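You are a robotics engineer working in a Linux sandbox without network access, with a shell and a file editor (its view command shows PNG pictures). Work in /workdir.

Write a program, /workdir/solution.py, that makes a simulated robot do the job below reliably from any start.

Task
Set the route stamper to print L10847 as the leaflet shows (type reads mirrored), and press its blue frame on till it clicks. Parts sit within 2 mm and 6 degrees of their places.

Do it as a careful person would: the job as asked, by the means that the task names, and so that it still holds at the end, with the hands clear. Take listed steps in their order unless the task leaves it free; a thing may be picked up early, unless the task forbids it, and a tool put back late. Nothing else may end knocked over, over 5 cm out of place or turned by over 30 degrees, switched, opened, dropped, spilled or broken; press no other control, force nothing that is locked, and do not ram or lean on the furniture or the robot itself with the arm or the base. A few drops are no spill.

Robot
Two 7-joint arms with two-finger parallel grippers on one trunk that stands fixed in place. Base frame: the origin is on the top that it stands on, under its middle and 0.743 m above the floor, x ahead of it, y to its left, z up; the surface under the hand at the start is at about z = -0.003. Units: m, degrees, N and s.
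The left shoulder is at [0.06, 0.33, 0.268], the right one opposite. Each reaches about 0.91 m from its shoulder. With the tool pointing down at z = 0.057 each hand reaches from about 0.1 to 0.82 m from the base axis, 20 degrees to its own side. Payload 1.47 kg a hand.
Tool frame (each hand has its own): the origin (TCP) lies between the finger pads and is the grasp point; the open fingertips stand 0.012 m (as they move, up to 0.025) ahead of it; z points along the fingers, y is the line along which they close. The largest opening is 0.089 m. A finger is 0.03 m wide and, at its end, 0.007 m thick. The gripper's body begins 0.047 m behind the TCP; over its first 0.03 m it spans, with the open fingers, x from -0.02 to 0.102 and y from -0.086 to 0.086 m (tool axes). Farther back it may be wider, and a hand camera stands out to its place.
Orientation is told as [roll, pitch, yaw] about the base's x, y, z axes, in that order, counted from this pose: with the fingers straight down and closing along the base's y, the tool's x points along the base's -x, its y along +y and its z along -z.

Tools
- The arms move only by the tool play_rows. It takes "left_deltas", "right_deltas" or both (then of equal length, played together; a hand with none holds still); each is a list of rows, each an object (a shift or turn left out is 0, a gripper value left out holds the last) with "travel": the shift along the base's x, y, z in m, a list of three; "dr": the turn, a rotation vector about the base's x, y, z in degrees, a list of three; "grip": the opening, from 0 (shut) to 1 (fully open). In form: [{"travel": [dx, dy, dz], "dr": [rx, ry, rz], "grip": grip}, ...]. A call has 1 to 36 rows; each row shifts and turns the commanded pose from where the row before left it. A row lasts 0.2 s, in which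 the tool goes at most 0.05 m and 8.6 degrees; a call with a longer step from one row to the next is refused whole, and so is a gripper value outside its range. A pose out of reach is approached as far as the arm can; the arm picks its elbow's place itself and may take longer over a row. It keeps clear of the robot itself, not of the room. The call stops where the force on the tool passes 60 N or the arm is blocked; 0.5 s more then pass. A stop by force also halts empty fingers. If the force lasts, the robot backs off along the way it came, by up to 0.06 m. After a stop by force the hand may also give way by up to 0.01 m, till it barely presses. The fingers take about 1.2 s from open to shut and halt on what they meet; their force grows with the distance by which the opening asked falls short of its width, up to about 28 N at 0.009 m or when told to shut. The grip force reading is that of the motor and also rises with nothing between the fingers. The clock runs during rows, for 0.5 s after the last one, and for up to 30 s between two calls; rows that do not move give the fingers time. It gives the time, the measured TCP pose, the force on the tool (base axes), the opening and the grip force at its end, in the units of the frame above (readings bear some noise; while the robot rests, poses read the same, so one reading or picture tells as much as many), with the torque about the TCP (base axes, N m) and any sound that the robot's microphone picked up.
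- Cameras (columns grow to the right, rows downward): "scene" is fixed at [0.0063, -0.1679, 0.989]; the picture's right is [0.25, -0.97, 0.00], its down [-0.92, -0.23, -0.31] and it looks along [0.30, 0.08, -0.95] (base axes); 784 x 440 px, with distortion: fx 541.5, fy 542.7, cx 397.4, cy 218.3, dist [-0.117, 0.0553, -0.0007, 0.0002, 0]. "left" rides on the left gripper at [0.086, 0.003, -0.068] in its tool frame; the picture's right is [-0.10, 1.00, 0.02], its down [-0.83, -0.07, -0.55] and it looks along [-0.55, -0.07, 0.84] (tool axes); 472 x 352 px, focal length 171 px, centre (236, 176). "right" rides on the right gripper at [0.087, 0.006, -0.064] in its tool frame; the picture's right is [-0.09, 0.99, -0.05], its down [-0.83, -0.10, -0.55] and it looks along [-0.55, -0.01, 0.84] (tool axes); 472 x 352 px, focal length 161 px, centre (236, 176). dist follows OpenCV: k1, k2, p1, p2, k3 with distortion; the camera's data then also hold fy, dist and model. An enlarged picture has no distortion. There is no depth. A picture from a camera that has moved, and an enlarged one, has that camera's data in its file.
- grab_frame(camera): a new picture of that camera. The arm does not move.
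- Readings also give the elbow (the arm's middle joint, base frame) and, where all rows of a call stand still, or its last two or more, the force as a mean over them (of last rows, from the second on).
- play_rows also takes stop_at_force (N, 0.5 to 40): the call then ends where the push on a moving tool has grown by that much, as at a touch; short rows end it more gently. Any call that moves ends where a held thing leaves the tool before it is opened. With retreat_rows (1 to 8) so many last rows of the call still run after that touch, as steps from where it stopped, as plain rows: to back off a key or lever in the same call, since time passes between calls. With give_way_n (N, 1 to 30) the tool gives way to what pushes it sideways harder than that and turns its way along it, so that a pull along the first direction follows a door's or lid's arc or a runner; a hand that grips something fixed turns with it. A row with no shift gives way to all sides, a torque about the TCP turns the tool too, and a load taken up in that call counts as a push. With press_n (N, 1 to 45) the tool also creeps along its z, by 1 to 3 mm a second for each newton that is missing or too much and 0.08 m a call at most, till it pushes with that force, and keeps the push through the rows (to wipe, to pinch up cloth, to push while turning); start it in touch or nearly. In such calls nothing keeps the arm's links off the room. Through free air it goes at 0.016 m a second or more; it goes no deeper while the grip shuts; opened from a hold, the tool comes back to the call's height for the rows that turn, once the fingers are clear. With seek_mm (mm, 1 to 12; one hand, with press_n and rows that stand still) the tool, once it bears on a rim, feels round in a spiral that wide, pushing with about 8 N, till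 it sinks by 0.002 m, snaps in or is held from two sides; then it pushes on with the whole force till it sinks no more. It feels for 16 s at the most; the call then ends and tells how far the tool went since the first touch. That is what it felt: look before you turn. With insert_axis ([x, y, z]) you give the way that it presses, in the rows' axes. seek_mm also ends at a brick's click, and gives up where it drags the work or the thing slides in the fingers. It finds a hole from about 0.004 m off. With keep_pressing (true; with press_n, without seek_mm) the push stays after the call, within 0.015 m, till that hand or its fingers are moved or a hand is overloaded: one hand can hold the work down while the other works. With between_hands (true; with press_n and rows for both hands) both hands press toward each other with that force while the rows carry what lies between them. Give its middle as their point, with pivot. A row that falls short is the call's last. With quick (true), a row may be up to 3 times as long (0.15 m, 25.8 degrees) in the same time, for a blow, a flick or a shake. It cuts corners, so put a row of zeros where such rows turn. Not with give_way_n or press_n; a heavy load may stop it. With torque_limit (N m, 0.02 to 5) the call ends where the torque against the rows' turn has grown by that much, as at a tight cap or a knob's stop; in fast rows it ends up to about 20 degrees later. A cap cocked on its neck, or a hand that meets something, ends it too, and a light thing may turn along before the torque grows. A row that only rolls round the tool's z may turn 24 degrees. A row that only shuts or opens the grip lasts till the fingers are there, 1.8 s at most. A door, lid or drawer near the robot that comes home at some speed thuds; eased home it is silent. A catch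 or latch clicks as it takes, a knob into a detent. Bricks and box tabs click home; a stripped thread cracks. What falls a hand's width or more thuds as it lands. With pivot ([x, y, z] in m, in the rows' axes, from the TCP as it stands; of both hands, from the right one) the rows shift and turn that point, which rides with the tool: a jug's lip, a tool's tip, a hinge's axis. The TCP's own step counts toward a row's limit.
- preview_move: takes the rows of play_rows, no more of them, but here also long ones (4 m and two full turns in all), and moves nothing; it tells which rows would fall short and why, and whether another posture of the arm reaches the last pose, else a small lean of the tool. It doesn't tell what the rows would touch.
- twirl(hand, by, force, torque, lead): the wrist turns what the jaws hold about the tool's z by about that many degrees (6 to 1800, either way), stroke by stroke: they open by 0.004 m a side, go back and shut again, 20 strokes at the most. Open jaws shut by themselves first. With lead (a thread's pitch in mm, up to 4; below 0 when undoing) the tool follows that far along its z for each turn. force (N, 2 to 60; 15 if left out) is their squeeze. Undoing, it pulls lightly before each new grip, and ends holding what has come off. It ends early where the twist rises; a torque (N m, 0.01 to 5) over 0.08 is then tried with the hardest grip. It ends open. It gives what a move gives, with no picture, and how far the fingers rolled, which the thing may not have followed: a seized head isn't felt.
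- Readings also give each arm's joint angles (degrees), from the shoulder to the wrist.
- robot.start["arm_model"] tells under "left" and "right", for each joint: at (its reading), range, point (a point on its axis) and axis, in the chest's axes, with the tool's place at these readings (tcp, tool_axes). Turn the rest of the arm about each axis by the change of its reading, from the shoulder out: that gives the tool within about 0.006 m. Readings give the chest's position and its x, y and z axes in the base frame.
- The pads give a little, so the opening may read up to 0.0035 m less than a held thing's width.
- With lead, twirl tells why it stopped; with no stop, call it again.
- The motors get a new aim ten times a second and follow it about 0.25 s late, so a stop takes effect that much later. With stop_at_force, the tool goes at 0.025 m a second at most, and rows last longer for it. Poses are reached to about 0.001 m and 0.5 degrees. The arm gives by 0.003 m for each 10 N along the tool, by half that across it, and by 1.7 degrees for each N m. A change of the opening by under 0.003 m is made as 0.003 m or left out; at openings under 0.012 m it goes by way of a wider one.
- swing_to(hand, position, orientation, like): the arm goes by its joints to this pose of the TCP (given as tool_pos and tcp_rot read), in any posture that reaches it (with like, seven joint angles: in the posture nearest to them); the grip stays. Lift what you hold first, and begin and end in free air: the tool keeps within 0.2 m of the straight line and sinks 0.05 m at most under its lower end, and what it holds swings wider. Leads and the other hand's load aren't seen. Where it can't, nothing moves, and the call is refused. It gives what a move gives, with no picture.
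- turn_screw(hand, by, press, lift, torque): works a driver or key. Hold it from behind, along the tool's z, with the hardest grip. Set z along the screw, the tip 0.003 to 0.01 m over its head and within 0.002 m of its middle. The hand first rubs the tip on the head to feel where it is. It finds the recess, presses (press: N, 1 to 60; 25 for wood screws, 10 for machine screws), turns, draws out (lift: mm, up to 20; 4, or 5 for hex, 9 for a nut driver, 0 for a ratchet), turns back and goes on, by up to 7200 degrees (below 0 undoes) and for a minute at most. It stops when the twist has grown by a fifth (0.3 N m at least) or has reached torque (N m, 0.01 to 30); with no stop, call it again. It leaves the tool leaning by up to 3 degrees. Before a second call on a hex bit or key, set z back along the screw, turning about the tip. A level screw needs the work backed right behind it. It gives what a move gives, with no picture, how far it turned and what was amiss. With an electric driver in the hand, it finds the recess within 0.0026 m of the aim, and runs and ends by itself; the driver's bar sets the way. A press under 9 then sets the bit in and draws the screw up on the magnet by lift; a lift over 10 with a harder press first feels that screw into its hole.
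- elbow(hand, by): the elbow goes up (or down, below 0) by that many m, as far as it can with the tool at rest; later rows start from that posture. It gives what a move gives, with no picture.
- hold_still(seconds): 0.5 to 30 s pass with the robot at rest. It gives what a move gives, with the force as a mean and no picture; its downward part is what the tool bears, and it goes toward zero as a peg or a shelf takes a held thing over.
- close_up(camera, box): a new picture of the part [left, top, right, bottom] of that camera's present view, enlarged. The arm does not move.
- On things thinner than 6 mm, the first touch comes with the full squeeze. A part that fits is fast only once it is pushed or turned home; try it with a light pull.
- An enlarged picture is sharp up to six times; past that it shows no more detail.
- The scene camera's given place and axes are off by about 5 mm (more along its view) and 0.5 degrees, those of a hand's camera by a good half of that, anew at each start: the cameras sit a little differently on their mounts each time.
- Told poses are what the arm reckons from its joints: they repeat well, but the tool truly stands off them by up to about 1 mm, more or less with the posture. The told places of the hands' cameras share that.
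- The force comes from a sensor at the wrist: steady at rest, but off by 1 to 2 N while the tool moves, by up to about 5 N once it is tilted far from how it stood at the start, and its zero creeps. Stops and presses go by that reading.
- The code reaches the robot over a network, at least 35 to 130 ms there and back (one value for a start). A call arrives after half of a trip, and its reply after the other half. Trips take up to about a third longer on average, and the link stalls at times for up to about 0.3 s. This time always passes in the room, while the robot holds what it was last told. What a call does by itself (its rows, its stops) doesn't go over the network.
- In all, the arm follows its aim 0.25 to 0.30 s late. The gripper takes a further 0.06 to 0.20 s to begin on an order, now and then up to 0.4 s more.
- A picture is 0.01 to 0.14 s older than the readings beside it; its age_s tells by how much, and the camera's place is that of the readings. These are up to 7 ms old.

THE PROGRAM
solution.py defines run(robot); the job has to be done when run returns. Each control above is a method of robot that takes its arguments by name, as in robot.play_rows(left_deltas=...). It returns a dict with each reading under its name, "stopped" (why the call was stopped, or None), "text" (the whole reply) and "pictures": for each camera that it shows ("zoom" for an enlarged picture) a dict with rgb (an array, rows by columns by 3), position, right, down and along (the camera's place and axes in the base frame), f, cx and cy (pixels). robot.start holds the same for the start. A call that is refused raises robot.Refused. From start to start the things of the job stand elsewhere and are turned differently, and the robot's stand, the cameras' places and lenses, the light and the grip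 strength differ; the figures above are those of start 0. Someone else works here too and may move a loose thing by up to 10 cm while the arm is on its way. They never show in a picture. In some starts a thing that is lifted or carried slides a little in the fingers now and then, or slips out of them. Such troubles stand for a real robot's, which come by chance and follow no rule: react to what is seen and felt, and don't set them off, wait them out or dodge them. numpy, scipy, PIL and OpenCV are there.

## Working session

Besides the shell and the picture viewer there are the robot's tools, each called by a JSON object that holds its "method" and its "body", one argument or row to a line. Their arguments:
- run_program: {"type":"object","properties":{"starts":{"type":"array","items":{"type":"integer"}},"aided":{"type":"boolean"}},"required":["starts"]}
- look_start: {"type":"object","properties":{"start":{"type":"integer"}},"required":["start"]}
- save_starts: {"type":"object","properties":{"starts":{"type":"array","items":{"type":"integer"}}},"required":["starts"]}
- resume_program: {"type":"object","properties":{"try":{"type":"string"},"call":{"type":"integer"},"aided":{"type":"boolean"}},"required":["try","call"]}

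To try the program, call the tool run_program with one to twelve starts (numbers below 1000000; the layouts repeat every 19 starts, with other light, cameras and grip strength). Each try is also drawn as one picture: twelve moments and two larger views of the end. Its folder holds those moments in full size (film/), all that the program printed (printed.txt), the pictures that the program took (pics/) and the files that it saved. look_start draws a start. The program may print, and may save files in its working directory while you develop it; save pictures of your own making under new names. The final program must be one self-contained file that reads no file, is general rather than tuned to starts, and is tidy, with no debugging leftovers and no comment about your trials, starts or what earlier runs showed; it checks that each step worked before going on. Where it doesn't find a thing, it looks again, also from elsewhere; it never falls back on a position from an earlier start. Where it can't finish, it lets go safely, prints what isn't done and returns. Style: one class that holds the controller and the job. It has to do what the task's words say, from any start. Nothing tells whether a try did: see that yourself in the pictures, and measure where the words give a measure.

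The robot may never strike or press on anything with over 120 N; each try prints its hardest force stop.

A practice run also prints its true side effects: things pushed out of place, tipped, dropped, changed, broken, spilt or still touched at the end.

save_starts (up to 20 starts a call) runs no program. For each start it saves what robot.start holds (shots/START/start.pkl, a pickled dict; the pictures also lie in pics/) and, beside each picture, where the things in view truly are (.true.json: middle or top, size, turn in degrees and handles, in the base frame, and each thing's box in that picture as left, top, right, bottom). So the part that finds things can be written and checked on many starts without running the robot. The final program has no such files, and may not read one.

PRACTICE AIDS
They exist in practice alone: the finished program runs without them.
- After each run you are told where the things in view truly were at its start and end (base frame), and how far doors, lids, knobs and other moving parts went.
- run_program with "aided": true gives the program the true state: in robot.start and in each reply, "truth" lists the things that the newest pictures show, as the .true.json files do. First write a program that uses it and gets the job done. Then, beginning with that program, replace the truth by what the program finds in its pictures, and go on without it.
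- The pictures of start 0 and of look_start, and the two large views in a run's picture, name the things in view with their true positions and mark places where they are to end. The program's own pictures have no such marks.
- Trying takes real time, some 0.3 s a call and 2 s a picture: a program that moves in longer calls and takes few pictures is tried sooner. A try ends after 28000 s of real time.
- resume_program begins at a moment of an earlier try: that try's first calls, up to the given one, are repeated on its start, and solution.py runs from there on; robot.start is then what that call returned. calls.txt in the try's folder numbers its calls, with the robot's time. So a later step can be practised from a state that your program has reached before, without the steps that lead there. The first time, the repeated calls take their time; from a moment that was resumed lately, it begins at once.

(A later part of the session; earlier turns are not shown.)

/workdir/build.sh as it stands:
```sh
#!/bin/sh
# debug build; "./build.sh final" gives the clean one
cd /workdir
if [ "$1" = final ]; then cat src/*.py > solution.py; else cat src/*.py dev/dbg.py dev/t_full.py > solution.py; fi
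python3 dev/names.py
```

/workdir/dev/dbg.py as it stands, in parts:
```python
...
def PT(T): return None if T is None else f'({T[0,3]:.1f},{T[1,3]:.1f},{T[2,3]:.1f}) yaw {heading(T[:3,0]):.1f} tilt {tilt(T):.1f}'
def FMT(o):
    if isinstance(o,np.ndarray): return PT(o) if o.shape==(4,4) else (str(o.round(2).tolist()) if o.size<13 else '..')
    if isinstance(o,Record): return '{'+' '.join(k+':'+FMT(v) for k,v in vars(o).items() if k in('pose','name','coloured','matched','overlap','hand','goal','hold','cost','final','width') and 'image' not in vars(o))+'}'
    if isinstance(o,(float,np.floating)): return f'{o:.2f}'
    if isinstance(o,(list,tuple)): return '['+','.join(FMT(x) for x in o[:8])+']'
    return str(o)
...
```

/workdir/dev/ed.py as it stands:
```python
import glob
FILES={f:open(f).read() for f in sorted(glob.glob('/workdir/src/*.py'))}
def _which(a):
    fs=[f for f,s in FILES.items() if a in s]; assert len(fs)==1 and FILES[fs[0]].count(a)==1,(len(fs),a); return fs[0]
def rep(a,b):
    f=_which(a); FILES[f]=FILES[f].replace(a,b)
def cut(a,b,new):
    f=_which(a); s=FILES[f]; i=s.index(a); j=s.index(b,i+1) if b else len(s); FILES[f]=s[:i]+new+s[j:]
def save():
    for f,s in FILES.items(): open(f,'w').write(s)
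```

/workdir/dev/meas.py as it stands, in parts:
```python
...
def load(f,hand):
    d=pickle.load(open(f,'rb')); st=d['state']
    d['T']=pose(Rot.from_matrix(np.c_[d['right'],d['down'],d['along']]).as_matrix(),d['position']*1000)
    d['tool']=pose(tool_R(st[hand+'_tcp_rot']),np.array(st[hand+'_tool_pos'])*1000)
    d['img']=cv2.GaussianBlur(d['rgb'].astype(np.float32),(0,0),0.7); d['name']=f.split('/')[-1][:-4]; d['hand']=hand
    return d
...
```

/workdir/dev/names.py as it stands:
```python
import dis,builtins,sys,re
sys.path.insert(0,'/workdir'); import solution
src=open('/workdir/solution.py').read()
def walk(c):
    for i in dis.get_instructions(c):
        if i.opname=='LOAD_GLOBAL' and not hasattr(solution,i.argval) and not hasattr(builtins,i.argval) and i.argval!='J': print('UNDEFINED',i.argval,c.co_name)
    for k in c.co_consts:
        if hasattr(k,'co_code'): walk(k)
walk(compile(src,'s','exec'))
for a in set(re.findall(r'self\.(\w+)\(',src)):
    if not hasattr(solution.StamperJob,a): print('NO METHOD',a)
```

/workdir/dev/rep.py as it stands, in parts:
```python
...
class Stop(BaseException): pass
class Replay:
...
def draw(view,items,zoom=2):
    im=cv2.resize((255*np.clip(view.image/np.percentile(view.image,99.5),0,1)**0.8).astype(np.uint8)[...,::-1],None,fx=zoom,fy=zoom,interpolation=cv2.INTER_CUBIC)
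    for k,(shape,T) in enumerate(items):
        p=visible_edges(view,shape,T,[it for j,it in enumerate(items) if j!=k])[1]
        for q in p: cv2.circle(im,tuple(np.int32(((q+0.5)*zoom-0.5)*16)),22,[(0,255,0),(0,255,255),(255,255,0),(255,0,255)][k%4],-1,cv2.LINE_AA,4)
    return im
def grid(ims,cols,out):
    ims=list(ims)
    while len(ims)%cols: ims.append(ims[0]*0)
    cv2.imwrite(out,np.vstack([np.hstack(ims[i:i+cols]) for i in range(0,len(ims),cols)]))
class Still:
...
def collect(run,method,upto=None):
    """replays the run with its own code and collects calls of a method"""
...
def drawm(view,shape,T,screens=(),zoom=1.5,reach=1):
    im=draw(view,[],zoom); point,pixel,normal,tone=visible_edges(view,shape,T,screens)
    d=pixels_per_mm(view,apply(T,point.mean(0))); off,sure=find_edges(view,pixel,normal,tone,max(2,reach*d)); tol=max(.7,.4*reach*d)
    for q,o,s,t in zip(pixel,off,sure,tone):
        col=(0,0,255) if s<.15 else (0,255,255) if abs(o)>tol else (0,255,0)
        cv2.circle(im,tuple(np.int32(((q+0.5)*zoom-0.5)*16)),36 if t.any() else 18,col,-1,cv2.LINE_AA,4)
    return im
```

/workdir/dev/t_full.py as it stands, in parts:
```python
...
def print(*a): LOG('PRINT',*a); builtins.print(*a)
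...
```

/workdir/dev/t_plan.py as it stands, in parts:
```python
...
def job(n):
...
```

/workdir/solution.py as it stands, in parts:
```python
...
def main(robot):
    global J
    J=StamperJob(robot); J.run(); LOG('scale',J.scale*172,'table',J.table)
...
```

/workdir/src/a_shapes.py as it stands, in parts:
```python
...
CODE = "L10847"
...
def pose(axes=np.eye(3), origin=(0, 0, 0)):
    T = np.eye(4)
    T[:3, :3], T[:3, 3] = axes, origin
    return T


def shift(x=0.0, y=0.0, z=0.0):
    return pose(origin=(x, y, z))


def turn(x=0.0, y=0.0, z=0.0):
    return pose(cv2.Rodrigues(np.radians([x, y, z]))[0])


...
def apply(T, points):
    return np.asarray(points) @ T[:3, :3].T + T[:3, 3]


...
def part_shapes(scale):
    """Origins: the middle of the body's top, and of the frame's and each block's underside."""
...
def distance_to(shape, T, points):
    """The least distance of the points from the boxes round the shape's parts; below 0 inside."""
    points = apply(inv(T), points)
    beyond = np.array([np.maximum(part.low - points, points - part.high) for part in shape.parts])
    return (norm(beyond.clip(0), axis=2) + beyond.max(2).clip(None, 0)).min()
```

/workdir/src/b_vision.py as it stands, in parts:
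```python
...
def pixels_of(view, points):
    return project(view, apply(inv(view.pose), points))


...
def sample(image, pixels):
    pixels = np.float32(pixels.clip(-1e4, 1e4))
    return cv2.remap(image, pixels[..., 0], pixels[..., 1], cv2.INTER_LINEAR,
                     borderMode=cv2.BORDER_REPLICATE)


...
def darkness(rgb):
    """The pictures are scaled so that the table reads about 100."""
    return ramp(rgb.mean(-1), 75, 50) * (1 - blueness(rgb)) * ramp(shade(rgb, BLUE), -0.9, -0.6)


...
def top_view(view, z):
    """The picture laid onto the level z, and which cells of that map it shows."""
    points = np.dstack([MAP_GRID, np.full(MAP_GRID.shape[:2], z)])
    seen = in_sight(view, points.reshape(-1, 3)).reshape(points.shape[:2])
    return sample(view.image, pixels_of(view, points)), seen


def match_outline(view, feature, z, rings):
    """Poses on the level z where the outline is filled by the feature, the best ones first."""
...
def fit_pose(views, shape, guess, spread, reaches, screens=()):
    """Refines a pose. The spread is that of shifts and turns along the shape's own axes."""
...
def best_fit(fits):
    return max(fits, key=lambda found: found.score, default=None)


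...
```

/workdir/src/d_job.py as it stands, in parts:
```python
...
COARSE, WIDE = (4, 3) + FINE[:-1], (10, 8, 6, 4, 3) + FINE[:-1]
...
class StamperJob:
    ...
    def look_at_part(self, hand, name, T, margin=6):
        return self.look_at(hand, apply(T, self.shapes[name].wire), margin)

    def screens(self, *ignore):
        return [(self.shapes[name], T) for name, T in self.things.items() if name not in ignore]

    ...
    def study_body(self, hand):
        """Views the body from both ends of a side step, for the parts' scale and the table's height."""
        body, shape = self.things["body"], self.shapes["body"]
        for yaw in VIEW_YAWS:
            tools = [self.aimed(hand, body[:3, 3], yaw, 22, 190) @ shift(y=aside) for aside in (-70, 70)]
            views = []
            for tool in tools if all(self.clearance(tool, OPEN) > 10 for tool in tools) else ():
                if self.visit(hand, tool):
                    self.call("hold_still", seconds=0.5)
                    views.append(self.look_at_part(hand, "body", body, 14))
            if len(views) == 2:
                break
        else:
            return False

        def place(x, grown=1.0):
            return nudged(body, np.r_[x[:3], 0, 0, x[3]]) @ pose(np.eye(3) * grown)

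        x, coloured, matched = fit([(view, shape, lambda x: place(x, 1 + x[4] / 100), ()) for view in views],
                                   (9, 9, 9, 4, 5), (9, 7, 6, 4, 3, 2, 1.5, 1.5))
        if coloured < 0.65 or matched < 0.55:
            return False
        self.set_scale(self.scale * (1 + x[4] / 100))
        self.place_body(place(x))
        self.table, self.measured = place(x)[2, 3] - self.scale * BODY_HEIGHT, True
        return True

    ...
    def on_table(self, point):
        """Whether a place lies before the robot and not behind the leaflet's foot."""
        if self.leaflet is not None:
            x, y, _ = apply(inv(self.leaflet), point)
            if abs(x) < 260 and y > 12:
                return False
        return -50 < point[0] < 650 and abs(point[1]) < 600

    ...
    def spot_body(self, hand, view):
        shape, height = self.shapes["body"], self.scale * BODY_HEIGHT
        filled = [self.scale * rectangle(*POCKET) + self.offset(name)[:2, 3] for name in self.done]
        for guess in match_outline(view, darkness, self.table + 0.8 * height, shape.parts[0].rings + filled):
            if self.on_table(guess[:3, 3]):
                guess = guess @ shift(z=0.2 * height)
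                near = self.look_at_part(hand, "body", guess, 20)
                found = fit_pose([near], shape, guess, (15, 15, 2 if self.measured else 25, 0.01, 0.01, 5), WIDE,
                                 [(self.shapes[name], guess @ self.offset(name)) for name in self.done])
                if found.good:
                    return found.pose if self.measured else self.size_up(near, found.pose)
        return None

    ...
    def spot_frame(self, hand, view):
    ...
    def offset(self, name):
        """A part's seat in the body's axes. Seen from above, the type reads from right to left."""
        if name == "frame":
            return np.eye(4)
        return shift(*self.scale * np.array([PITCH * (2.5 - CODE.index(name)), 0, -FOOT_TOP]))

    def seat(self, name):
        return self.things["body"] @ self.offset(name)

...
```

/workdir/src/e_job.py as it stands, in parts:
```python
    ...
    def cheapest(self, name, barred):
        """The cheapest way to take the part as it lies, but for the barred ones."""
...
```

```bash
cd /workdir && grep -c "spot_body.*None" runs/03[3-6]*/log.txt | awk -F: '$2>0{printf "%s:%s ",substr($1,6,18),$2}'; echo; grep -c "spot_frame.*None" runs/03[3-6]*/log.txt | awk -F: '$2>0{printf "%s:%s ",substr($1,6,18),$2}'; echo; cat > /tmp/t.py <<'E'
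exec(open('dev/rep.py').read())
C=collect('036_start190007','spot_body',60)
ims=[]
for c in C[:4]:
    v=c.a[1]; J=c.job
    rgb,seen=top_view(v,J.table+30)
    T=shift(249,-206,38)@turn(z=171)
    p=apply(T,[(70,10,0),(70,-15,0),(-70,12,0),(-70,-15,0),(0,22,0),(0,-22,0),(11,0,-13)])
    s=sample(v.image,pixels_of(v,p)[None])[0]; print(s.round().tolist(),darkness(s).round(2), J.cameras['left'].gain)
    print([FMT(g) for g in match_outline(v,darkness,J.table+30,J.shapes['body'].parts[0].rings)])
    ims+= [draw(v,[],1),cv2.cvtColor(np.uint8(255*darkness(v.image)),cv2.COLOR_GRAY2BGR)]
grid(ims,4,'/tmp/a.png')
E
python3 /tmp/t.py
```

```text
033_start112/log.t:1 035_start134/log.t:13 036_start190000/lo:1 036_start190007/lo:17 

[[27.0, 26.0, 25.0], [34.0, 32.0, 33.0], [40.0, 40.0, 43.0], [45.0, 46.0, 48.0], [37.0, 36.0, 39.0], [48.0, 47.0, 49.0], [53.0, 43.0, 35.0]] [1. 1. 1. 1. 1. 1. 1.] [0.90678275 0.94482243 1.0343401 ]
['(252.0,-202.0,27.0) yaw 172.0 tilt 0.0', '(630.0,-397.0,27.0) yaw 60.0 tilt 0.0', '(627.0,-571.0,27.0) yaw 136.0 tilt 0.0', '(495.0,-124.0,27.0) yaw 64.0 tilt 0.0']
[[32.0, 33.0, 35.0], [38.0, 39.0, 39.0], [44.0, 42.0, 45.0], [50.0, 47.0, 47.0], [55.0, 55.0, 56.0], [47.0, 44.0, 44.0], [41.0, 32.0, 25.0]] [1.   1.   1.   1.   0.78 1.   1.  ] [0.90678275 0.94482243 1.0343401 ]
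['(255.0,-184.0,27.0) yaw 172.0 tilt 0.0', '(-33.0,44.0,27.0) yaw 92.0 tilt 0.0', '(186.0,-199.0,27.0) yaw 52.0 tilt 0.0', '(420.0,-430.0,27.0) yaw 76.0 tilt 0.0']
[[29.0, 28.0, 30.0], [32.0, 31.0, 33.0], [30.0, 31.0, 32.0], [36.0, 35.0, 36.0], [38.0, 39.0, 40.0], [42.0, 39.0, 40.0], [41.0, 34.0, 26.0]] [1. 1. 1. 1. 1. 1. 1.] [0.90678275 0.94482243 1.0343401 ]
['(252.0,-187.0,27.0) yaw 172.0 tilt 0.0', '(657.0,-361.0,27.0) yaw 136.0 tilt 0.0', '(438.0,-391.0,27.0) yaw 76.0 tilt 0.0', '(660.0,-280.0,27.0) yaw 52.0 tilt 0.0']
[[47.0, 44.0, 43.0], [95.0, 95.0, 98.0], [75.0, 75.0, 76.0], [64.0, 66.0, 65.0], [75.0, 74.0, 76.0], [74.0, 75.0, 76.0], [39.0, 36.0, 34.0]] [1.   0.   0.   0.39 0.   0.   1.  ] [0.90678275 0.94482243 1.0343401 ]
['(681.0,-151.0,27.0) yaw 84.0 tilt 0.0', '(471.0,-241.0,27.0) yaw 68.0 tilt 0.0', '(690.0,272.0,27.0) yaw 88.0 tilt 0.0', '(537.0,353.0,27.0) yaw 64.0 tilt 0.0']
```

View /tmp/a.png

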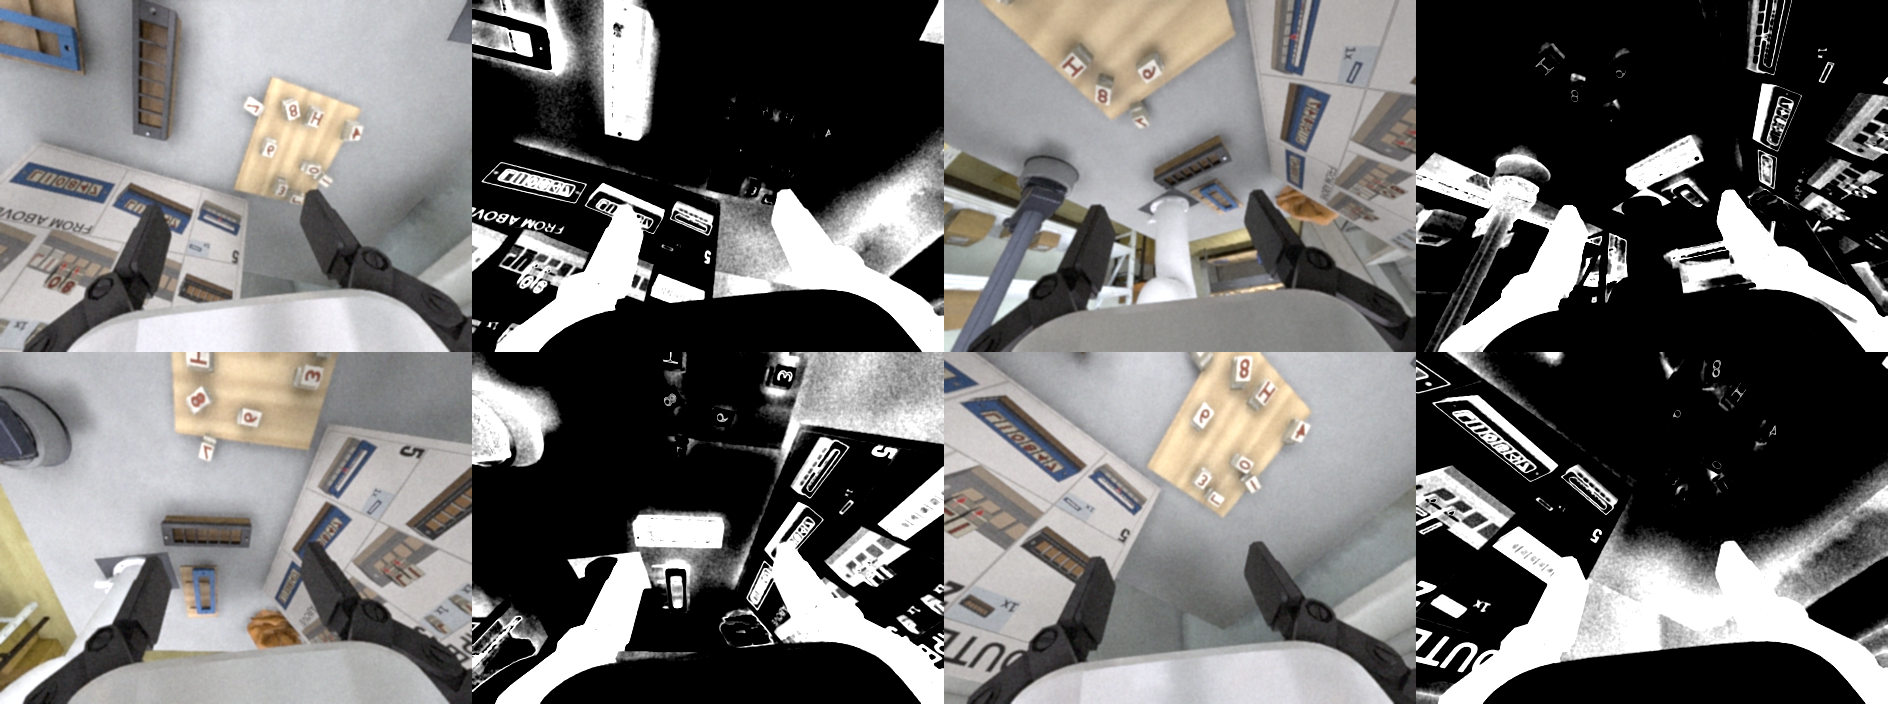

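```bash
cd /workdir && cat > /tmp/t.py <<'E'
exec(open('dev/rep.py').read())
ims=[]; data=[]
for run,upto,T in (('036_start190007',114,shift(249,-206,38)@turn(z=171)),('035_start134',100,shift(218,-180,40)@turn(z=2))):
  C=collect(run,'look_at_part',upto)
  for c in C:
    if c.a[1]!='body' or c.out is None or len(c.a)<4 or c.a[3]!=20: continue
    g=c.a[2]
    if norm((g-T)[:2,3])>45: continue
    data.append((c.out,g,T))
    sh=part_shapes(1.0)['body']
    f=fit_pose([c.out],sh,g,(15,15,25,.01,.01,5),WIDE)
    print(run,c.i,FMT(g),'->',FMT(f))
    if len(ims)<8 and (len(data)<5 or run[2]=='5'): ims.append(drawm(c.out,sh,f.pose,zoom=1,reach=.5))
grid(ims,4,'/tmp/a.png'); pickle.dump(data,open('/tmp/bodies.pkl','wb'))
E
python3 /tmp/t.py
```

```text
036_start190007 14 (252.0,-202.0,34.7) yaw 172.0 tilt 0.0 -> {pose:(248.9,-203.3,26.4) yaw 171.7 tilt 0.0 coloured:0.46 matched:0.39}
036_start190007 21 (255.0,-184.0,34.7) yaw 172.0 tilt 0.0 -> {pose:(257.6,-173.3,44.1) yaw 172.1 tilt 0.0 coloured:0.20 matched:0.24}
036_start190007 29 (252.0,-187.0,34.7) yaw 172.0 tilt 0.0 -> {pose:(251.6,-192.4,43.7) yaw 178.8 tilt 0.0 coloured:0.13 matched:0.22}
036_start190007 41 (270.0,-172.0,34.7) yaw 172.0 tilt 0.0 -> {pose:(242.3,-209.7,3.5) yaw 172.1 tilt 0.0 coloured:0.15 matched:0.22}
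036_start190007 51 (240.0,-205.0,34.7) yaw 172.0 tilt 0.0 -> {pose:(254.2,-205.1,44.1) yaw 171.4 tilt 0.0 coloured:0.49 matched:0.65}
036_start190007 58 (255.0,-214.0,34.7) yaw 172.0 tilt 0.0 -> {pose:(246.1,-198.3,43.4) yaw 171.5 tilt 0.0 coloured:0.58 matched:0.71}
036_start190007 62 (258.0,-184.0,34.7) yaw 172.0 tilt 0.0 -> {pose:(256.8,-176.4,45.3) yaw 171.8 tilt 0.0 coloured:0.19 matched:0.29}
036_start190007 86 (288.0,-190.0,34.7) yaw 120.0 tilt 0.0 -> {pose:(290.8,-215.1,17.2) yaw 121.3 tilt 0.0 coloured:0.06 matched:0.18}
036_start190007 90 (261.0,-175.0,34.7) yaw 168.0 tilt 0.0 -> {pose:(263.5,-191.6,16.2) yaw 165.5 tilt 0.0 coloured:0.08 matched:0.20}
036_start190007 101 (249.0,-166.0,34.7) yaw 172.0 tilt 0.0 -> {pose:(252.0,-182.6,18.0) yaw 179.0 tilt 0.0 coloured:0.18 matched:0.19}
036_start190007 108 (231.0,-202.0,34.7) yaw 100.0 tilt 0.0 -> {pose:(233.1,-194.2,38.3) yaw 98.6 tilt 0.0 coloured:0.03 matched:0.17}
036_start190007 113 (255.0,-208.0,34.7) yaw 172.0 tilt 0.0 -> {pose:(245.8,-204.1,44.7) yaw 171.5 tilt 0.0 coloured:0.73 matched:0.78}
035_start134 14 (231.0,-172.0,34.7) yaw 172.0 tilt 0.0 -> {pose:(221.3,-170.9,54.9) yaw 178.4 tilt 0.0 coloured:0.23 matched:0.26}
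035_start134 20 (234.0,-160.0,34.7) yaw 0.0 tilt 0.0 -> {pose:(232.5,-156.4,42.0) yaw 3.7 tilt 0.0 coloured:0.11 matched:0.21}
035_start134 29 (210.0,-187.0,34.7) yaw 0.0 tilt 0.0 -> {pose:(193.9,-204.4,7.2) yaw 2.0 tilt 0.0 coloured:0.54 matched:0.47}
035_start134 43 (201.0,-178.0,34.7) yaw 0.0 tilt 0.0 -> {pose:(210.4,-180.2,44.2) yaw 2.1 tilt 0.0 coloured:0.47 matched:0.47}
035_start134 60 (198.0,-181.0,34.7) yaw 0.0 tilt 0.0 -> {pose:(212.1,-180.6,55.7) yaw 2.1 tilt 0.0 coloured:0.56 matched:0.60}
035_start134 69 (228.0,-190.0,34.7) yaw 0.0 tilt 0.0 -> {pose:(232.8,-193.6,26.7) yaw 2.0 tilt 0.0 coloured:0.38 matched:0.37}
035_start134 75 (204.0,-190.0,34.7) yaw 0.0 tilt 0.0 -> {pose:(183.8,-209.4,9.9) yaw 2.0 tilt 0.0 coloured:0.32 matched:0.39}
035_start134 81 (225.0,-136.0,34.7) yaw 0.0 tilt 0.0 -> {pose:(215.5,-190.4,6.8) yaw 2.2 tilt 0.0 coloured:0.53 matched:0.39}
035_start134 82 (201.0,-205.0,34.7) yaw 0.0 tilt 0.0 -> {pose:(194.7,-214.3,23.2) yaw -2.6 tilt 0.0 coloured:0.13 matched:0.23}
```

View /tmp/a.png

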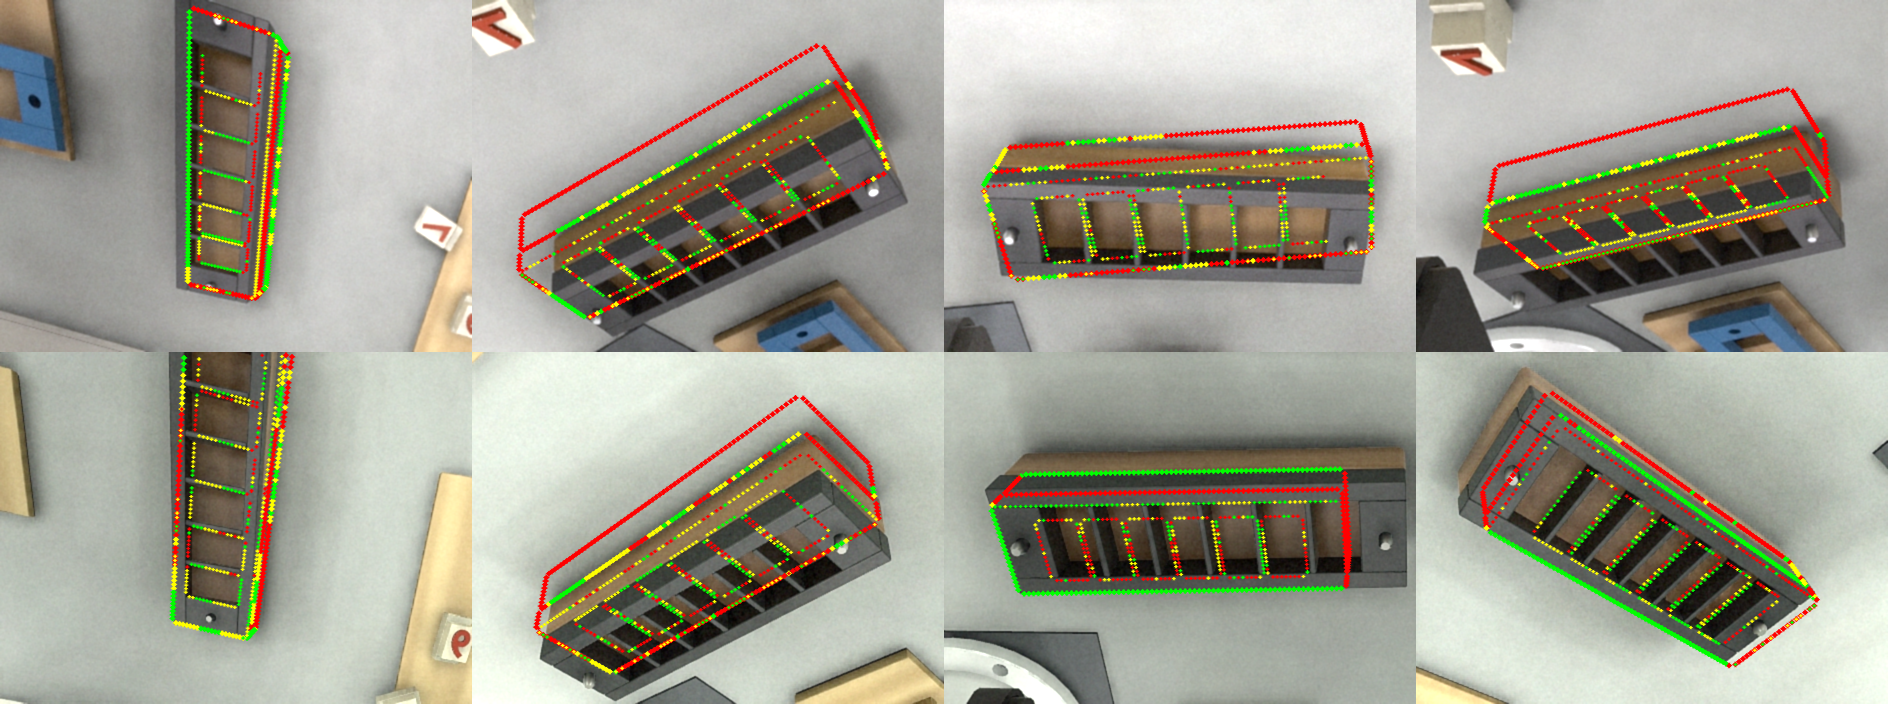

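```bash
cd /workdir && cat > /tmp/t.py <<'E'
exec(open('dev/rep.py').read())
data=pickle.load(open('/tmp/bodies.pkl','rb'))
sh=part_shapes(1.0)['body']
for v,g,T in data:
    t0=time.time(); eye=v.pose[:3,3]; res=[]
    for nearer,x,y in product((0,0.09,-0.07),(0,-16,16),(0,-13,13,-26,26)):
        s=shift(*nearer*(eye-g[:3,3]))@g@shift(x,y)
        f=fit_pose([v],sh,s,(15,15,25,.01,.01,5),WIDE); res.append((f.score,(nearer,x,y),f))
    b=max(res,key=lambda r:r[0]); good=[i for i,r in enumerate(res) if r[2].good]
    print(b[1],FMT(b[2]),'good',len(good),'first',good[:1],[round(res[i][0],2) for i in good[:1]],'spread',round(max([norm((res[i][2].pose-b[2].pose)[:3,3]) for i in good],default=0),1),round(time.time()-t0,1))
E
python3 /tmp/t.py
```

```text
(0, 0, 13) {pose:(247.4,-202.9,46.5) yaw 171.5 tilt 0.0 coloured:0.58 matched:0.69} good 0 first [] [] spread 0 2.2
(0.09, 0, 13) {pose:(253.9,-197.8,43.8) yaw 171.3 tilt 0.0 coloured:0.63 matched:0.74} good 7 first [2] [np.float64(0.71)] spread 0.0 2.7
(0.09, 0, 26) {pose:(250.2,-199.6,45.6) yaw 171.3 tilt 0.0 coloured:0.69 matched:0.79} good 4 first [4] [np.float64(0.76)] spread 0.0 2.5
(0.09, 16, 26) {pose:(256.2,-196.1,43.0) yaw 171.3 tilt 0.0 coloured:0.63 matched:0.68} good 3 first [14] [np.float64(0.67)] spread 0.0 2.7
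(-0.07, 0, 0) {pose:(254.2,-205.1,44.1) yaw 171.4 tilt 0.0 coloured:0.49 matched:0.66} good 0 first [] [] spread 0 2.4
(0, 0, 0) {pose:(246.1,-198.3,43.4) yaw 171.5 tilt 0.0 coloured:0.58 matched:0.71} good 0 first [] [] spread 0 2.5
(0, 0, 26) {pose:(253.7,-197.3,45.1) yaw 171.4 tilt 0.0 coloured:0.62 matched:0.72} good 7 first [2] [np.float64(0.69)] spread 0.0 2.5
(-0.07, 16, 26) {pose:(256.4,-241.5,-8.1) yaw 120.6 tilt 0.0 coloured:0.10 matched:0.20} good 0 first [] [] spread 0 2.3
(0, 16, 26) {pose:(249.3,-198.8,43.0) yaw 171.5 tilt 0.0 coloured:0.67 matched:0.81} good 5 first [4] [np.float64(0.77)] spread 0.0 1.8
(0, 0, 26) {pose:(247.8,-190.1,43.6) yaw 171.3 tilt 0.0 coloured:0.62 matched:0.67} good 5 first [4] [np.float64(0.66)] spread 0.0 2.7
(-0.07, -16, 0) {pose:(219.0,-255.0,10.8) yaw 97.6 tilt 0.0 coloured:0.07 matched:0.20} good 0 first [] [] spread 0 2.2
(0.09, 16, 0) {pose:(245.8,-204.1,44.7) yaw 171.5 tilt 0.0 coloured:0.73 matched:0.78} good 8 first [0] [np.float64(0.77)] spread 51.9 2.0
(0.09, 16, 0) {pose:(220.3,-173.9,59.4) yaw -178.1 tilt 0.0 coloured:0.64 matched:0.75} good 6 first [10] [np.float64(0.72)] spread 0.0 1.9
(-0.07, -16, -13) {pose:(231.7,-163.9,56.4) yaw 2.3 tilt 0.0 coloured:0.61 matched:0.74} good 5 first [6] [np.float64(0.71)] spread 0.0 2.6
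(0.09, 0, 13) {pose:(224.1,-168.1,59.0) yaw 2.1 tilt 0.0 coloured:0.68 matched:0.79} good 5 first [2] [np.float64(0.76)] spread 0.0 2.5
(0.09, 16, 0) {pose:(230.1,-184.8,56.3) yaw 2.1 tilt 0.0 coloured:0.60 matched:0.72} good 3 first [10] [np.float64(0.69)] spread 0.0 2.4
(0.09, 16, 0) {pose:(232.8,-179.8,55.9) yaw 2.1 tilt 0.0 coloured:0.85 matched:0.88} good 10 first [1] [np.float64(0.57)] spread 80.5 2.0
(-0.07, -16, 26) {pose:(214.4,-165.6,56.0) yaw 2.0 tilt 0.0 coloured:0.69 matched:0.84} good 8 first [2] [np.float64(0.8)] spread 0.0 2.3
(-0.07, 16, 13) {pose:(231.6,-163.8,59.3) yaw 2.0 tilt 0.0 coloured:0.65 matched:0.74} good 4 first [12] [np.float64(0.72)] spread 0.0 2.5
(0.09, 0, -26) {pose:(227.1,-147.4,56.8) yaw 2.2 tilt 0.0 coloured:0.58 matched:0.80} good 0 first [] [] spread 0 2.6
(0, 16, 13) {pose:(227.0,-147.5,56.7) yaw 2.2 tilt 0.0 coloured:0.59 matched:0.80} good 0 first [] [] spread 0 2.5
```

```bash
cd /workdir && sed -i 's/(15,15,25,.01,.01,5),WIDE)/(15,15,25,.01,.01,5),WIDE[:-2])/; s/product((0,0.09,-0.07),/product((0,0.09),/' /tmp/t.py && python3 /tmp/t.py | cut -c1-140| sed 's/np.float64//; s/tilt 0.0//'; for d in runs/03[3-6]*; do grep -B1 -m1 "study_body" $d/log.txt | head -1 | sed 's/.*\],//' ; done | tr '\n' ' '; grep -c "study_body.*False" runs/03[3-6]*/log.txt | grep -v ":0"
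```

```text
(0.09, 0, 13) {pose:(247.4,-202.9,46.5) yaw 171.5  coloured:0.59 matched:0.69} good 0 first [] [] spread 0 1.2
(0.09, 16, 26) {pose:(253.9,-197.8,43.8) yaw 171.3  coloured:0.67 matched:0.81} good 5 first [2] [(0.77)] spread 0.0 1.5
(0.09, 0, 13) {pose:(250.2,-199.6,45.5) yaw 171.3  coloured:0.72 matched:0.85} good 3 first [4] [(0.82)] spread 0.0 1.4
(0.09, 16, 26) {pose:(256.1,-196.1,43.0) yaw 171.3  coloured:0.73 matched:0.81} good 2 first [14] [(0.79)] spread 0.0 1.6
(0, 0, 0) {pose:(254.2,-205.0,44.2) yaw 171.5  coloured:0.58 matched:0.75} good 0 first [] [] spread 0 1.4
(0.09, 0, 0) {pose:(246.1,-198.4,43.4) yaw 171.5  coloured:0.61 matched:0.78} good 8 first [0] [(0.74)] spread 0.0 1.5
(0, 16, 26) {pose:(253.7,-197.4,45.0) yaw 171.4  coloured:0.63 matched:0.79} good 5 first [2] [(0.75)] spread 0.0 1.4
(0, 16, 0) {pose:(279.8,-195.6,18.1) yaw 121.3  coloured:0.07 matched:0.23} good 0 first [] [] spread 0 1.3
(0, 16, 26) {pose:(249.3,-198.9,42.9) yaw 171.5  coloured:0.68 matched:0.83} good 4 first [4] [(0.78)] spread 0.1 1.0
(0, 0, 26) {pose:(247.9,-190.5,43.4) yaw 171.3  coloured:0.73 matched:0.80} good 4 first [4] [(0.78)] spread 0.0 1.5
(0.09, -16, 0) {pose:(242.1,-200.2,48.2) yaw 99.3  coloured:0.08 matched:0.22} good 0 first [] [] spread 0 1.3
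(0.09, 0, 0) {pose:(245.8,-204.1,44.7) yaw 171.5  coloured:0.74 matched:0.82} good 5 first [0] [(0.8)] spread 50.7 1.1
(0.09, 0, 0) {pose:(220.3,-173.9,59.4) yaw -178.1  coloured:0.65 matched:0.78} good 6 first [10] [(0.74)] spread 0.0 1.1
(0.09, -16, -26) {pose:(231.6,-164.1,56.2) yaw 2.3  coloured:0.70 matched:0.86} good 4 first [6] [(0.82)] spread 0.0 1.6
(0.09, 16, 0) {pose:(224.1,-168.2,59.0) yaw 2.1  coloured:0.72 matched:0.87} good 5 first [2] [(0.83)] spread 0.0 1.5
(0, 16, 0) {pose:(230.0,-184.8,56.2) yaw 2.1  coloured:0.65 matched:0.81} good 2 first [10] [(0.77)] spread 0.0 1.6
(0, 16, 0) {pose:(232.7,-179.8,55.9) yaw 2.1  coloured:0.89 matched:0.93} good 5 first [1] [(0.58)] spread 80.4 1.2
(0.09, 0, 13) {pose:(214.4,-165.7,56.0) yaw 2.0  coloured:0.70 matched:0.86} good 6 first [2] [(0.82)] spread 0.0 1.4
(0, 16, 13) {pose:(231.6,-163.8,59.2) yaw 2.0  coloured:0.70 matched:0.83} good 3 first [12] [(0.8)] spread 0.0 1.5
(0.09, 0, -26) {pose:(227.1,-147.3,56.8) yaw 2.2  coloured:0.61 matched:0.83} good 1 first [18] [(0.78)] spread 0.0 1.5
(0.09, 16, 13) {pose:(227.1,-147.4,56.8) yaw 2.2  coloured:0.62 matched:0.83} good 8 first [10] [(0.78)] spread 0.1 1.5
  [19] swing_to left 15.4 [0.2933, 0.0293, 0.1461] [-0.1, -3.9, 11.0] [50, -12, 4, 144, -4, 46, -113] F [0.1, 0.1, 0.2] w 0.0888     [28] swing_to left 21.9 [0.348, -0.0764, 0.1531] [-0.1, -4.1, 10.0] [52, 9, 4, 119, -6, 50, -110] F [-0.1, 0.0, 0.3] w 0.0887     [20] swing_to left 18.7 [0.2972, 0.0258, 0.1519] [0.0, -4.1, 11.1] [53, -11, 0, 143, -5, 47, -112] F [0.1, -0.5, -0.7] w 0.0887     [19] swing_to left 12.7 [0.3644, -0.0524, 0.1567] [0.1, -3.9, 12.9] [52, 7, 0, 121, -5, 50, -111] F [0.1, -0.1, 0.2] w 0.0887     [19] swing_to left 13.4 [0.3466, -0.0758, 0.1535] [-0.1, -4.1, 9.9] [52, 9, 4, 120, -6, 50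, -110] F [0.5, 0.1, 0.1] w 0.0887   0.72,0.72]   [19] swing_to left 12.4 [0.3462, -0.0861, 0.1534] [-0.1, -4.0, 9.0] [54, 10, 3, 118, -5, 50, -111] F [0.1, 0.0, -0.4] w 0.0889   0.75,0.75]   [19] swing_to left 13.0 [0.2536, -0.0884, 0.152] [0.0, -4.3, -0.5] [66, 3, 1, 128, -5, 48, -110] F [-0.1, -0.1, -0.2] w 0.0888   0.80,0.80] 0.83,0.83] 0.70,0.70] 0.82,0.82]   [19] swing_to left 16.2 [0.309, 0.1099, 0.1587] [-0.1, -4.0, 20.7] [25, -24, 19, 152, 5, 49, -121] F [0.0, -0.1, -0.2] w 0.0887     [19] swing_to left 12.2 [0.3, -0.0317, 0.1481] [-0.3, -4.1, 8.4] [55, -2, 3, 134, -5, 46, -110] F [0.1, 0.0, 0.2] w 0.0887     [19] swing_to left 12.7 [0.3153, -0.0141, 0.147] [0.0, -4.0, 10.8] [54, -2, 1, 135, -5, 46, -111] F [0.0, 0.0, -0.1] w 0.0888   0.81,0.81]   [21] swing_to left 17.5 [0.2914, 0.0341, 0.1561] [0.1, -4.1, 10.8] [53, -14, 0, 144, -5, 48, -112] F [-0.3, -0.1, -0.1] w 0.089   0.80,0.80]   [19] swing_to left 12.4 [0.2541, -0.0896, 0.1524] [0.0, -4.1, -0.6] [65, 3, 2, 127, -5, 48, -111] F [-0.1, 0.1, -0.2] w 0.0888   0.79,0.79]   [19] swing_to left 13.3 [0.315, -0.0244, 0.1582] [-0.1, -3.8, 10.1] [60, -2, -4, 132, -5, 48, -111] F [0.0, -0.2, 0.4] w 0.0887     [19] swing_to left 12.4 [0.2541, -0.0532, 0.1462] [-0.1, -4.2, 1.2] [65, -2, 0, 135, -5, 46, -110] F [0.1, 0.2, -0.3] w 0.0888     [119] swing_to left 92.7 [0.2347, -0.2485, 0.1516] [-0.1, -4.1, -142.6] [72, 29, 0, 91, 4, 59, 107] F [0.0, 0.0, 0.2] w 0.0888   0.76,0.76]   [19] swing_to left 11.7 [0.2977, 0.0156, 0.1494] [0.0, -4.0, 10.1] [56, -9, -1, 141, -5, 46, -112] F [0.0, -0.1, 0.0] w 0.0889     [20] swing_to left 18.3 [0.3004, 0.0282, 0.1446] [-0.2, -4.0, 11.0] [52, -10, 1, 144, -5, 45, -113] F [0.1, 0.2, 0.2] w 0.0887     [120] swing_to left 113.2 [0.2688, -0.1358, 0.1493] [-0.2, -4.1, -0.9] [67, 12, 0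, 117, -5, 50, -111] F [-0.2, -0.3, -0.2] w 0.0889   0.81,0.81] 0.85,0.85] 0.83,0.83]   [21] swing_to left 13.3 [0.3052, -0.013, 0.1488] [-0.2, -4.0, 8.4] [53, -4, 3, 136, -5, 46, -113] F [0.3, -0.1, 0.1] w 0.0888   0.80,0.80] 0.84,0.84] runs/034_start117/log.txt:1
```

```bash
cd /workdir && cat > /tmp/t.py <<'E'
exec(open('dev/rep.py').read())
import types
out=[]
for d in sorted(glob.glob('/workdir/runs/03[3-6]*')):
    m=types.ModuleType('m'); exec(open(d+'/solution.py').read(),m.__dict__); m.print=lambda *a:None
    f=m.fit; res=[]
    def g(s,sp,re):
        o=f(s,sp,re)
        if len(sp)==5:
            res.append(f'{o[1]:.2f}/{o[2]:.2f}')
            if o[1]>=.65 and o[2]>=.55: raise Stop()
        return o
    m.fit=g
    try: m.main(Replay(d,170))
    except Stop: pass
    out.append(d[23:]+':'+','.join(res))
print(' '.join(out))
E
cd /workdir && python3 /tmp/t.py
```

```text
101:0.88/0.90 112:0.76/0.83 120:0.82/0.89 125:0.93/0.94 131:0.91/0.93 139:0.82/0.89 114:0.68/0.79 115:0.95/0.92 116:0.85/0.89 117:0.64/0.71,0.69/0.72 118:0.78/0.87 119:0.78/0.87 121:0.78/0.82 122:0.90/0.90 123:0.90/0.90 124:0.69/0.80 126:0.71/0.83 158:0.78/0.85 115:0.95/0.93 116:0.86/0.89 127:0.91/0.91 128:0.81/0.85 129:0.87/0.92 134:0.79/0.88 190000:0.78/0.85 190005:0.75/0.85 190006:0.82/0.91 190007:0.73/0.82 190009:0.75/0.87 190010:0.81/0.88 190011:0.93/0.92 190012:0.70/0.81 190017:0.91/0.91 190018:0.66/0.79
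```

```bash
cd /workdir && cat runs/03[3-6]*/log.txt | grep "fit_part" | grep -a " body" | sed 's/.*coloured:\([0-9.]*\) matched:\([0-9.]*\).*/\1 \2/' | sort -n | awk '{a[NR]=$0} END{print NR; for(i=1;i<=24;i++) printf "%s | ",a[i]; print ""; print a[int(NR/2)]}'; cat dev/dbg.py | head -70
```

```text
473
0.04 0.12 | 0.64 0.77 | 0.68 0.83 | 0.69 0.64 | 0.69 0.84 | 0.70 0.63 | 0.70 0.66 | 0.70 0.67 | 0.70 0.83 | 0.71 0.61 | 0.71 0.65 | 0.71 0.78 | 0.72 0.70 | 0.72 0.75 | 0.72 0.79 | 0.72 0.80 | 0.73 0.79 | 0.73 0.80 | 0.73 0.84 | 0.74 0.77 | 0.74 0.81 | 0.74 0.81 | 0.74 0.83 | 0.74 0.83 | 
0.87 0.90

import pickle, time, traceback
class Rec:
    def __init__(s,r): s._r=r; s.log=[]; s.start=r.start; s.Refused=r.Refused
    def __getattr__(s,n):
        f=getattr(s._r,n)
        def g(**k):
            try: o=f(**k)
            except s.Refused as e:
                s.log.append((n,k,str(e))); LOG('REFUSED',n,str(e)[:200]); raise
            s.log.append((n,k,o))
            for t in o.get('truth') or []:
                if 'centre' not in t or t['centre'][2]<-.1: continue
                p=1000*np.array(t['centre']); q=TRUE.setdefault(t['name'],p)
                if norm(p-q)>3:
                    TRUE[t['name']]=p
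                    if abs(p[2]-q[2])<12 and max(p[2],q[2])<TRUE["route stamper body"][2]+8: LOG('TRUTH moved',t['name'],q.round(),p.round())
            if n in('play_rows','swing_to'):
                h=k.get('hand') or ('left' if 'left_deltas' in k else 'right')
                extra=[l for l in o['text'].split('\n') if not l.startswith(('left_','right_','left joints','right joints','chest','clock','stopped','head','hardest','stops so'))]
                LOG(f'  [{len(s.log)}]',n,h,o['clock'],o[h+'_tool_pos'],o[h+'_tcp_rot'],[round(a) for a in o[h+'_joint angles']],'F',o[h+'_ft_force'],'w',o[h+'_gripper_width'],(o['stopped'] or '')[:75],extra or '')
            return o
        return g
LOGF=[]; TRUE={}
def LOG(*a): LOGF.append(' '.join(str(x) for x in a))
def PT(T): return None if T is None else f'({T[0,3]:.1f},{T[1,3]:.1f},{T[2,3]:.1f}) yaw {heading(T[:3,0]):.1f} tilt {tilt(T):.1f}'
def FMT(o):
    if isinstance(o,np.ndarray): return PT(o) if o.shape==(4,4) else (str(o.round(2).tolist()) if o.size<13 else '..')
    if isinstance(o,Record): return '{'+' '.join(k+':'+FMT(v) for k,v in vars(o).items() if k in('pose','name','coloured','matched','overlap','hand','goal','hold','cost','final','width') and 'image' not in vars(o))+'}'
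    if isinstance(o,(float,np.floating)): return f'{o:.2f}'
    if isinstance(o,(list,tuple)): return '['+','.join(FMT(x) for x in o[:8])+']'
    return str(o)
def trace(*names):
    for n in names:
        if not hasattr(StamperJob,n): continue
        def mk(n,f):
            def g(self,*a,**k):
                o=f(self,*a,**k); LOG(n,*[x for x in a if isinstance(x,str)],'->',FMT(o)); return o
            return g
        setattr(StamperJob,n,mk(n,getattr(StamperJob,n)))
_fit=fit
def fit(sightings,spread,reaches):
    o=_fit(sightings,spread,reaches)
    if len(spread)>6 or spread[3]==0.1 and len(sightings)==2: LOG('    fit',FMT(o))
    return o
def wrap(main):
    def run(robot):
        r=Rec(robot)
        try: main(r)
        except Exception: LOG(traceback.format_exc()); print(traceback.format_exc()[-600:])
        for l in r.log:
            if isinstance(l[2],dict):
                for p in (l[2].get('pictures') or {}).values(): p['rgb']=cv2.imencode('.png',np.array(p['rgb']))[1]
        pickle.dump((r.start,r.log),open('rec.pkl','wb')); open('log.txt','w').write('\n'.join(LOGF)+'\n')
    return run
```

```bash
cd /workdir && python3 - <<'E'
exec(open('/workdir/dev/ed.py').read())
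cut('''                near = self.look_at_part(hand, "body", guess, 20)
''','''        return None

    def size_up''','''                near = self.look_at_part(hand, "body", guess, 28)
                sight = near.pose[:3, 3] - guess[:3, 3]
                starts = [shift(*nearer * sight) @ guess @ shift(x, y) for x, y, nearer in
                          product((-16, 0, 16), (-26, -13, 0, 13, 26), (0,) if self.measured else (0, 0.09))]
                spread = (15, 15, 2 if self.measured else 25, 0.01, 0.01, 5)
                found = best_fit(fit_pose([near], shape, start, spread, WIDE[:-2],
                                          [(self.shapes[name], start @ self.offset(name)) for name in self.done])
                                 for start in starts)
                if found.score > 0.62 or found.good:
                    return found.pose if self.measured else self.size_up(near, found.pose)
''')
rep('if coloured < 0.65 or matched < 0.55:','if coloured < 0.5 or matched < 0.62:')
save()
E
./build.sh
cat > dev/t_drop.py <<'E'
# Monte Carlo: can a block that fell anywhere near its place or path be taken?  t_drop.py seed count
import sys
ARGS=sys.argv[1:]; __name__='x'
exec(open('dev/t_plan.py').read())
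rng=np.random.default_rng(int(ARGS[0])); JOBS={}; tally=Counter(); bad=[]
def case():
    n=int(rng.integers(19)); J=JOBS.get(n) or JOBS.setdefault(n,job(n))
    if not hasattr(J,'orig'): J.orig=dict(J.things)
    J.things=dict(J.orig); k=int(rng.integers(6)); name=CODE[k]; J.done=set(CODE[:k])
    for d in J.done: J.things[d]=J.seat(d)
    a,b=J.things.pop(name)[:3,3],J.seat(name)[:3,3]; sh=J.shapes[name]
    board=Still(n).true['type board']; B=shift(*1000*np.array(board['centre']))@turn(z=board['yaw']); size=1000*np.array(board['size'])
    for _ in range(200):
        u=max(0,rng.uniform(-.5,1)); p=a+u*(b-a)+rng.normal(0,25,3); kind=rng.choice(['up','flat','edge'],p=[.45,.42,.13])
        R=turn(z=rng.uniform(0,360))@{'up':np.eye(4),'flat':turn(y=90),'edge':turn(x=107.5)}[kind]@turn(z=180*rng.integers(2))@shift(*-sh.middle)
        on=(np.abs(apply(inv(B),p))[:2]<size[:2]/2).all()
        T=shift(p[0],p[1],J.table+on*size[2]-apply(R,sh.wire)[:,2].min())@R
        if all(min(distance_to(s,S,apply(T,sh.wire)),distance_to(sh,T,apply(S,s.wire)))>0 for s,S in J.screens()) and J.on_table(p) and min(norm(p[:2]-q) for q in((0,0),(60,330),(60,-330)))>75: break
    J.things[name]=T
    return n,J,name,kind
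for i in range(int(ARGS[1])):
    n,J,name,kind=case(); T=J.things[name]; things=dict(J.things)
    try: p=J.cheapest(name,[]); tally[kind,'ok']+=1
    except RuntimeError:
        tally[kind,'NO']+=1; near=sorted((round(distance_to(J.shapes[k],S,apply(T,J.shapes[name].wire))),k) for k,S in J.things.items())[:3]
        print(i,n,name,kind,PT(T),near,flush=True); bad.append((n,name,things,set(J.done)))
print(sorted(tally.items())); pickle.dump(bad,open(f'/tmp/bad{ARGS[0]}.pkl','wb'))
E
(timeout 560 python3 dev/t_drop.py 1 200 > /tmp/d1.txt & timeout 560 python3 dev/t_drop.py 2 200 > /tmp/d2.txt; wait); cat /tmp/d1.txt /tmp/d2.txt | sed "s/np.str_//g"
```

```text
5 0 0 flat (271.3,-107.4,6.7) yaw 87.4 tilt 90.0 [(1, 'body'), (12, '1'), (13, 'L')]
11 15 8 flat (316.5,-101.2,2.6) yaw -153.0 tilt 90.0 [(7, 'body'), (60, '0'), (81, '1')]
22 7 L flat (467.5,46.3,15.8) yaw -90.6 tilt 90.0 [(2, '3'), (55, '0'), (56, '1')]
26 3 8 flat (468.4,63.8,6.3) yaw -48.6 tilt 90.0 [(87, 'body'), (114, '6'), (115, '3')]
41 7 1 flat (367.9,42.8,15.8) yaw 157.0 tilt 90.0 [(7, '0'), (28, '6'), (38, '3')]
64 16 8 flat (285.5,31.2,6.0) yaw -46.1 tilt 90.0 [(0, 'body'), (45, '0'), (65, '1')]
66 16 8 flat (388.1,131.1,6.0) yaw 95.1 tilt 90.0 [(71, '3'), (74, '6'), (120, '7')]
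68 13 0 edge (321.4,194.8,10.4) yaw -17.4 tilt 107.5 [(2, '8'), (31, '6'), (73, 'body')]
69 9 0 flat (273.2,37.5,16.3) yaw 118.6 tilt 90.0 [(1, '6'), (34, 'body'), (49, '8')]
81 16 L edge (317.5,-85.8,17.3) yaw -0.3 tilt 107.5 [(3, 'body'), (116, 'frame'), (192, '8')]
99 11 7 flat (392.7,160.5,18.0) yaw -0.6 tilt 90.0 [(8, '3'), (55, '6'), (76, 'H')]
100 15 7 edge (278.1,61.0,21.3) yaw 105.3 tilt 107.5 [(10, '6'), (22, '3'), (45, 'H')]
103 3 7 flat (310.4,162.9,14.3) yaw -9.1 tilt 90.0 [(11, '6'), (28, '3'), (58, 'H')]
114 18 8 flat (208.6,148.3,12.8) yaw 22.2 tilt 90.0 [(9, 'H'), (24, '6'), (49, '7')]
115 6 L flat (120.8,231.7,13.8) yaw 80.6 tilt 90.0 [(22, '7'), (59, 'H'), (72, '1')]
135 5 7 flat (443.0,85.4,1.3) yaw 115.1 tilt 90.0 [(71, '3'), (84, '6'), (140, 'body')]
161 11 0 flat (306.6,53.6,18.0) yaw 64.8 tilt 90.0 [(0, '6'), (27, 'H'), (63, '4')]
[((('edge'), 'NO'), 3), ((('edge'), 'ok'), 26), ((('flat'), 'NO'), 14), ((('flat'), 'ok'), 70), ((('up'), 'ok'), 87)]
16 12 8 flat (296.6,-29.5,7.8) yaw 102.4 tilt 90.0 [(10, 'body'), (26, '0'), (29, '4')]
43 5 7 flat (301.3,57.4,1.3) yaw 84.3 tilt 90.0 [(14, 'body'), (40, '6'), (56, '4')]
48 14 L flat (278.5,18.6,12.9) yaw -178.4 tilt 90.0 [(11, '8'), (32, '6'), (41, 'H')]
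50 12 4 flat (308.5,77.0,15.8) yaw -117.6 tilt 90.0 [(6, '6'), (14, 'H'), (18, '7')]
58 8 1 up (492.2,169.0,-9.0) yaw 35.3 tilt 0.0 [(104, '3'), (104, '6'), (172, 'body')]
75 12 7 flat (382.6,-42.9,7.8) yaw 139.8 tilt 90.0 [(2, 'body'), (38, '4'), (45, '6')]
84 4 7 flat (470.7,56.4,-0.2) yaw -25.4 tilt 90.0 [(59, 'body'), (99, '4'), (113, '3')]
95 17 L edge (341.0,-96.4,16.7) yaw -91.9 tilt 107.5 [(3, 'body'), (112, '0'), (117, '6')]
96 17 1 edge (369.8,73.7,24.7) yaw 93.8 tilt 107.5 [(8, '6'), (33, '3'), (37, '0')]
129 2 L flat (321.2,13.0,9.2) yaw -19.5 tilt 90.0 [(10, '6'), (17, '8'), (57, '3')]
151 4 1 flat (347.6,-1.3,-0.2) yaw -108.5 tilt 90.0 [(11, 'body'), (74, 'L'), (95, '6')]
172 8 0 edge (317.6,250.5,21.4) yaw -51.2 tilt 107.5 [(8, '6'), (24, 'H'), (66, '8')]
178 8 4 flat (189.0,376.3,1.1) yaw -11.8 tilt 90.0 [(79, '7'), (91, 'H'), (184, '6')]
186 17 1 flat (370.4,-107.2,5.7) yaw -84.7 tilt 90.0 [(3, 'body'), (43, 'L'), (114, '0')]
187 1 0 flat (238.4,3.5,17.2) yaw 52.5 tilt 90.0 [(5, '6'), (49, 'H'), (68, '8')]
[((('edge'), 'NO'), 3), ((('edge'), 'ok'), 31), ((('flat'), 'NO'), 11), ((('flat'), 'ok'), 68), ((('up'), 'NO'), 1), ((('up'), 'ok'), 86)]
```

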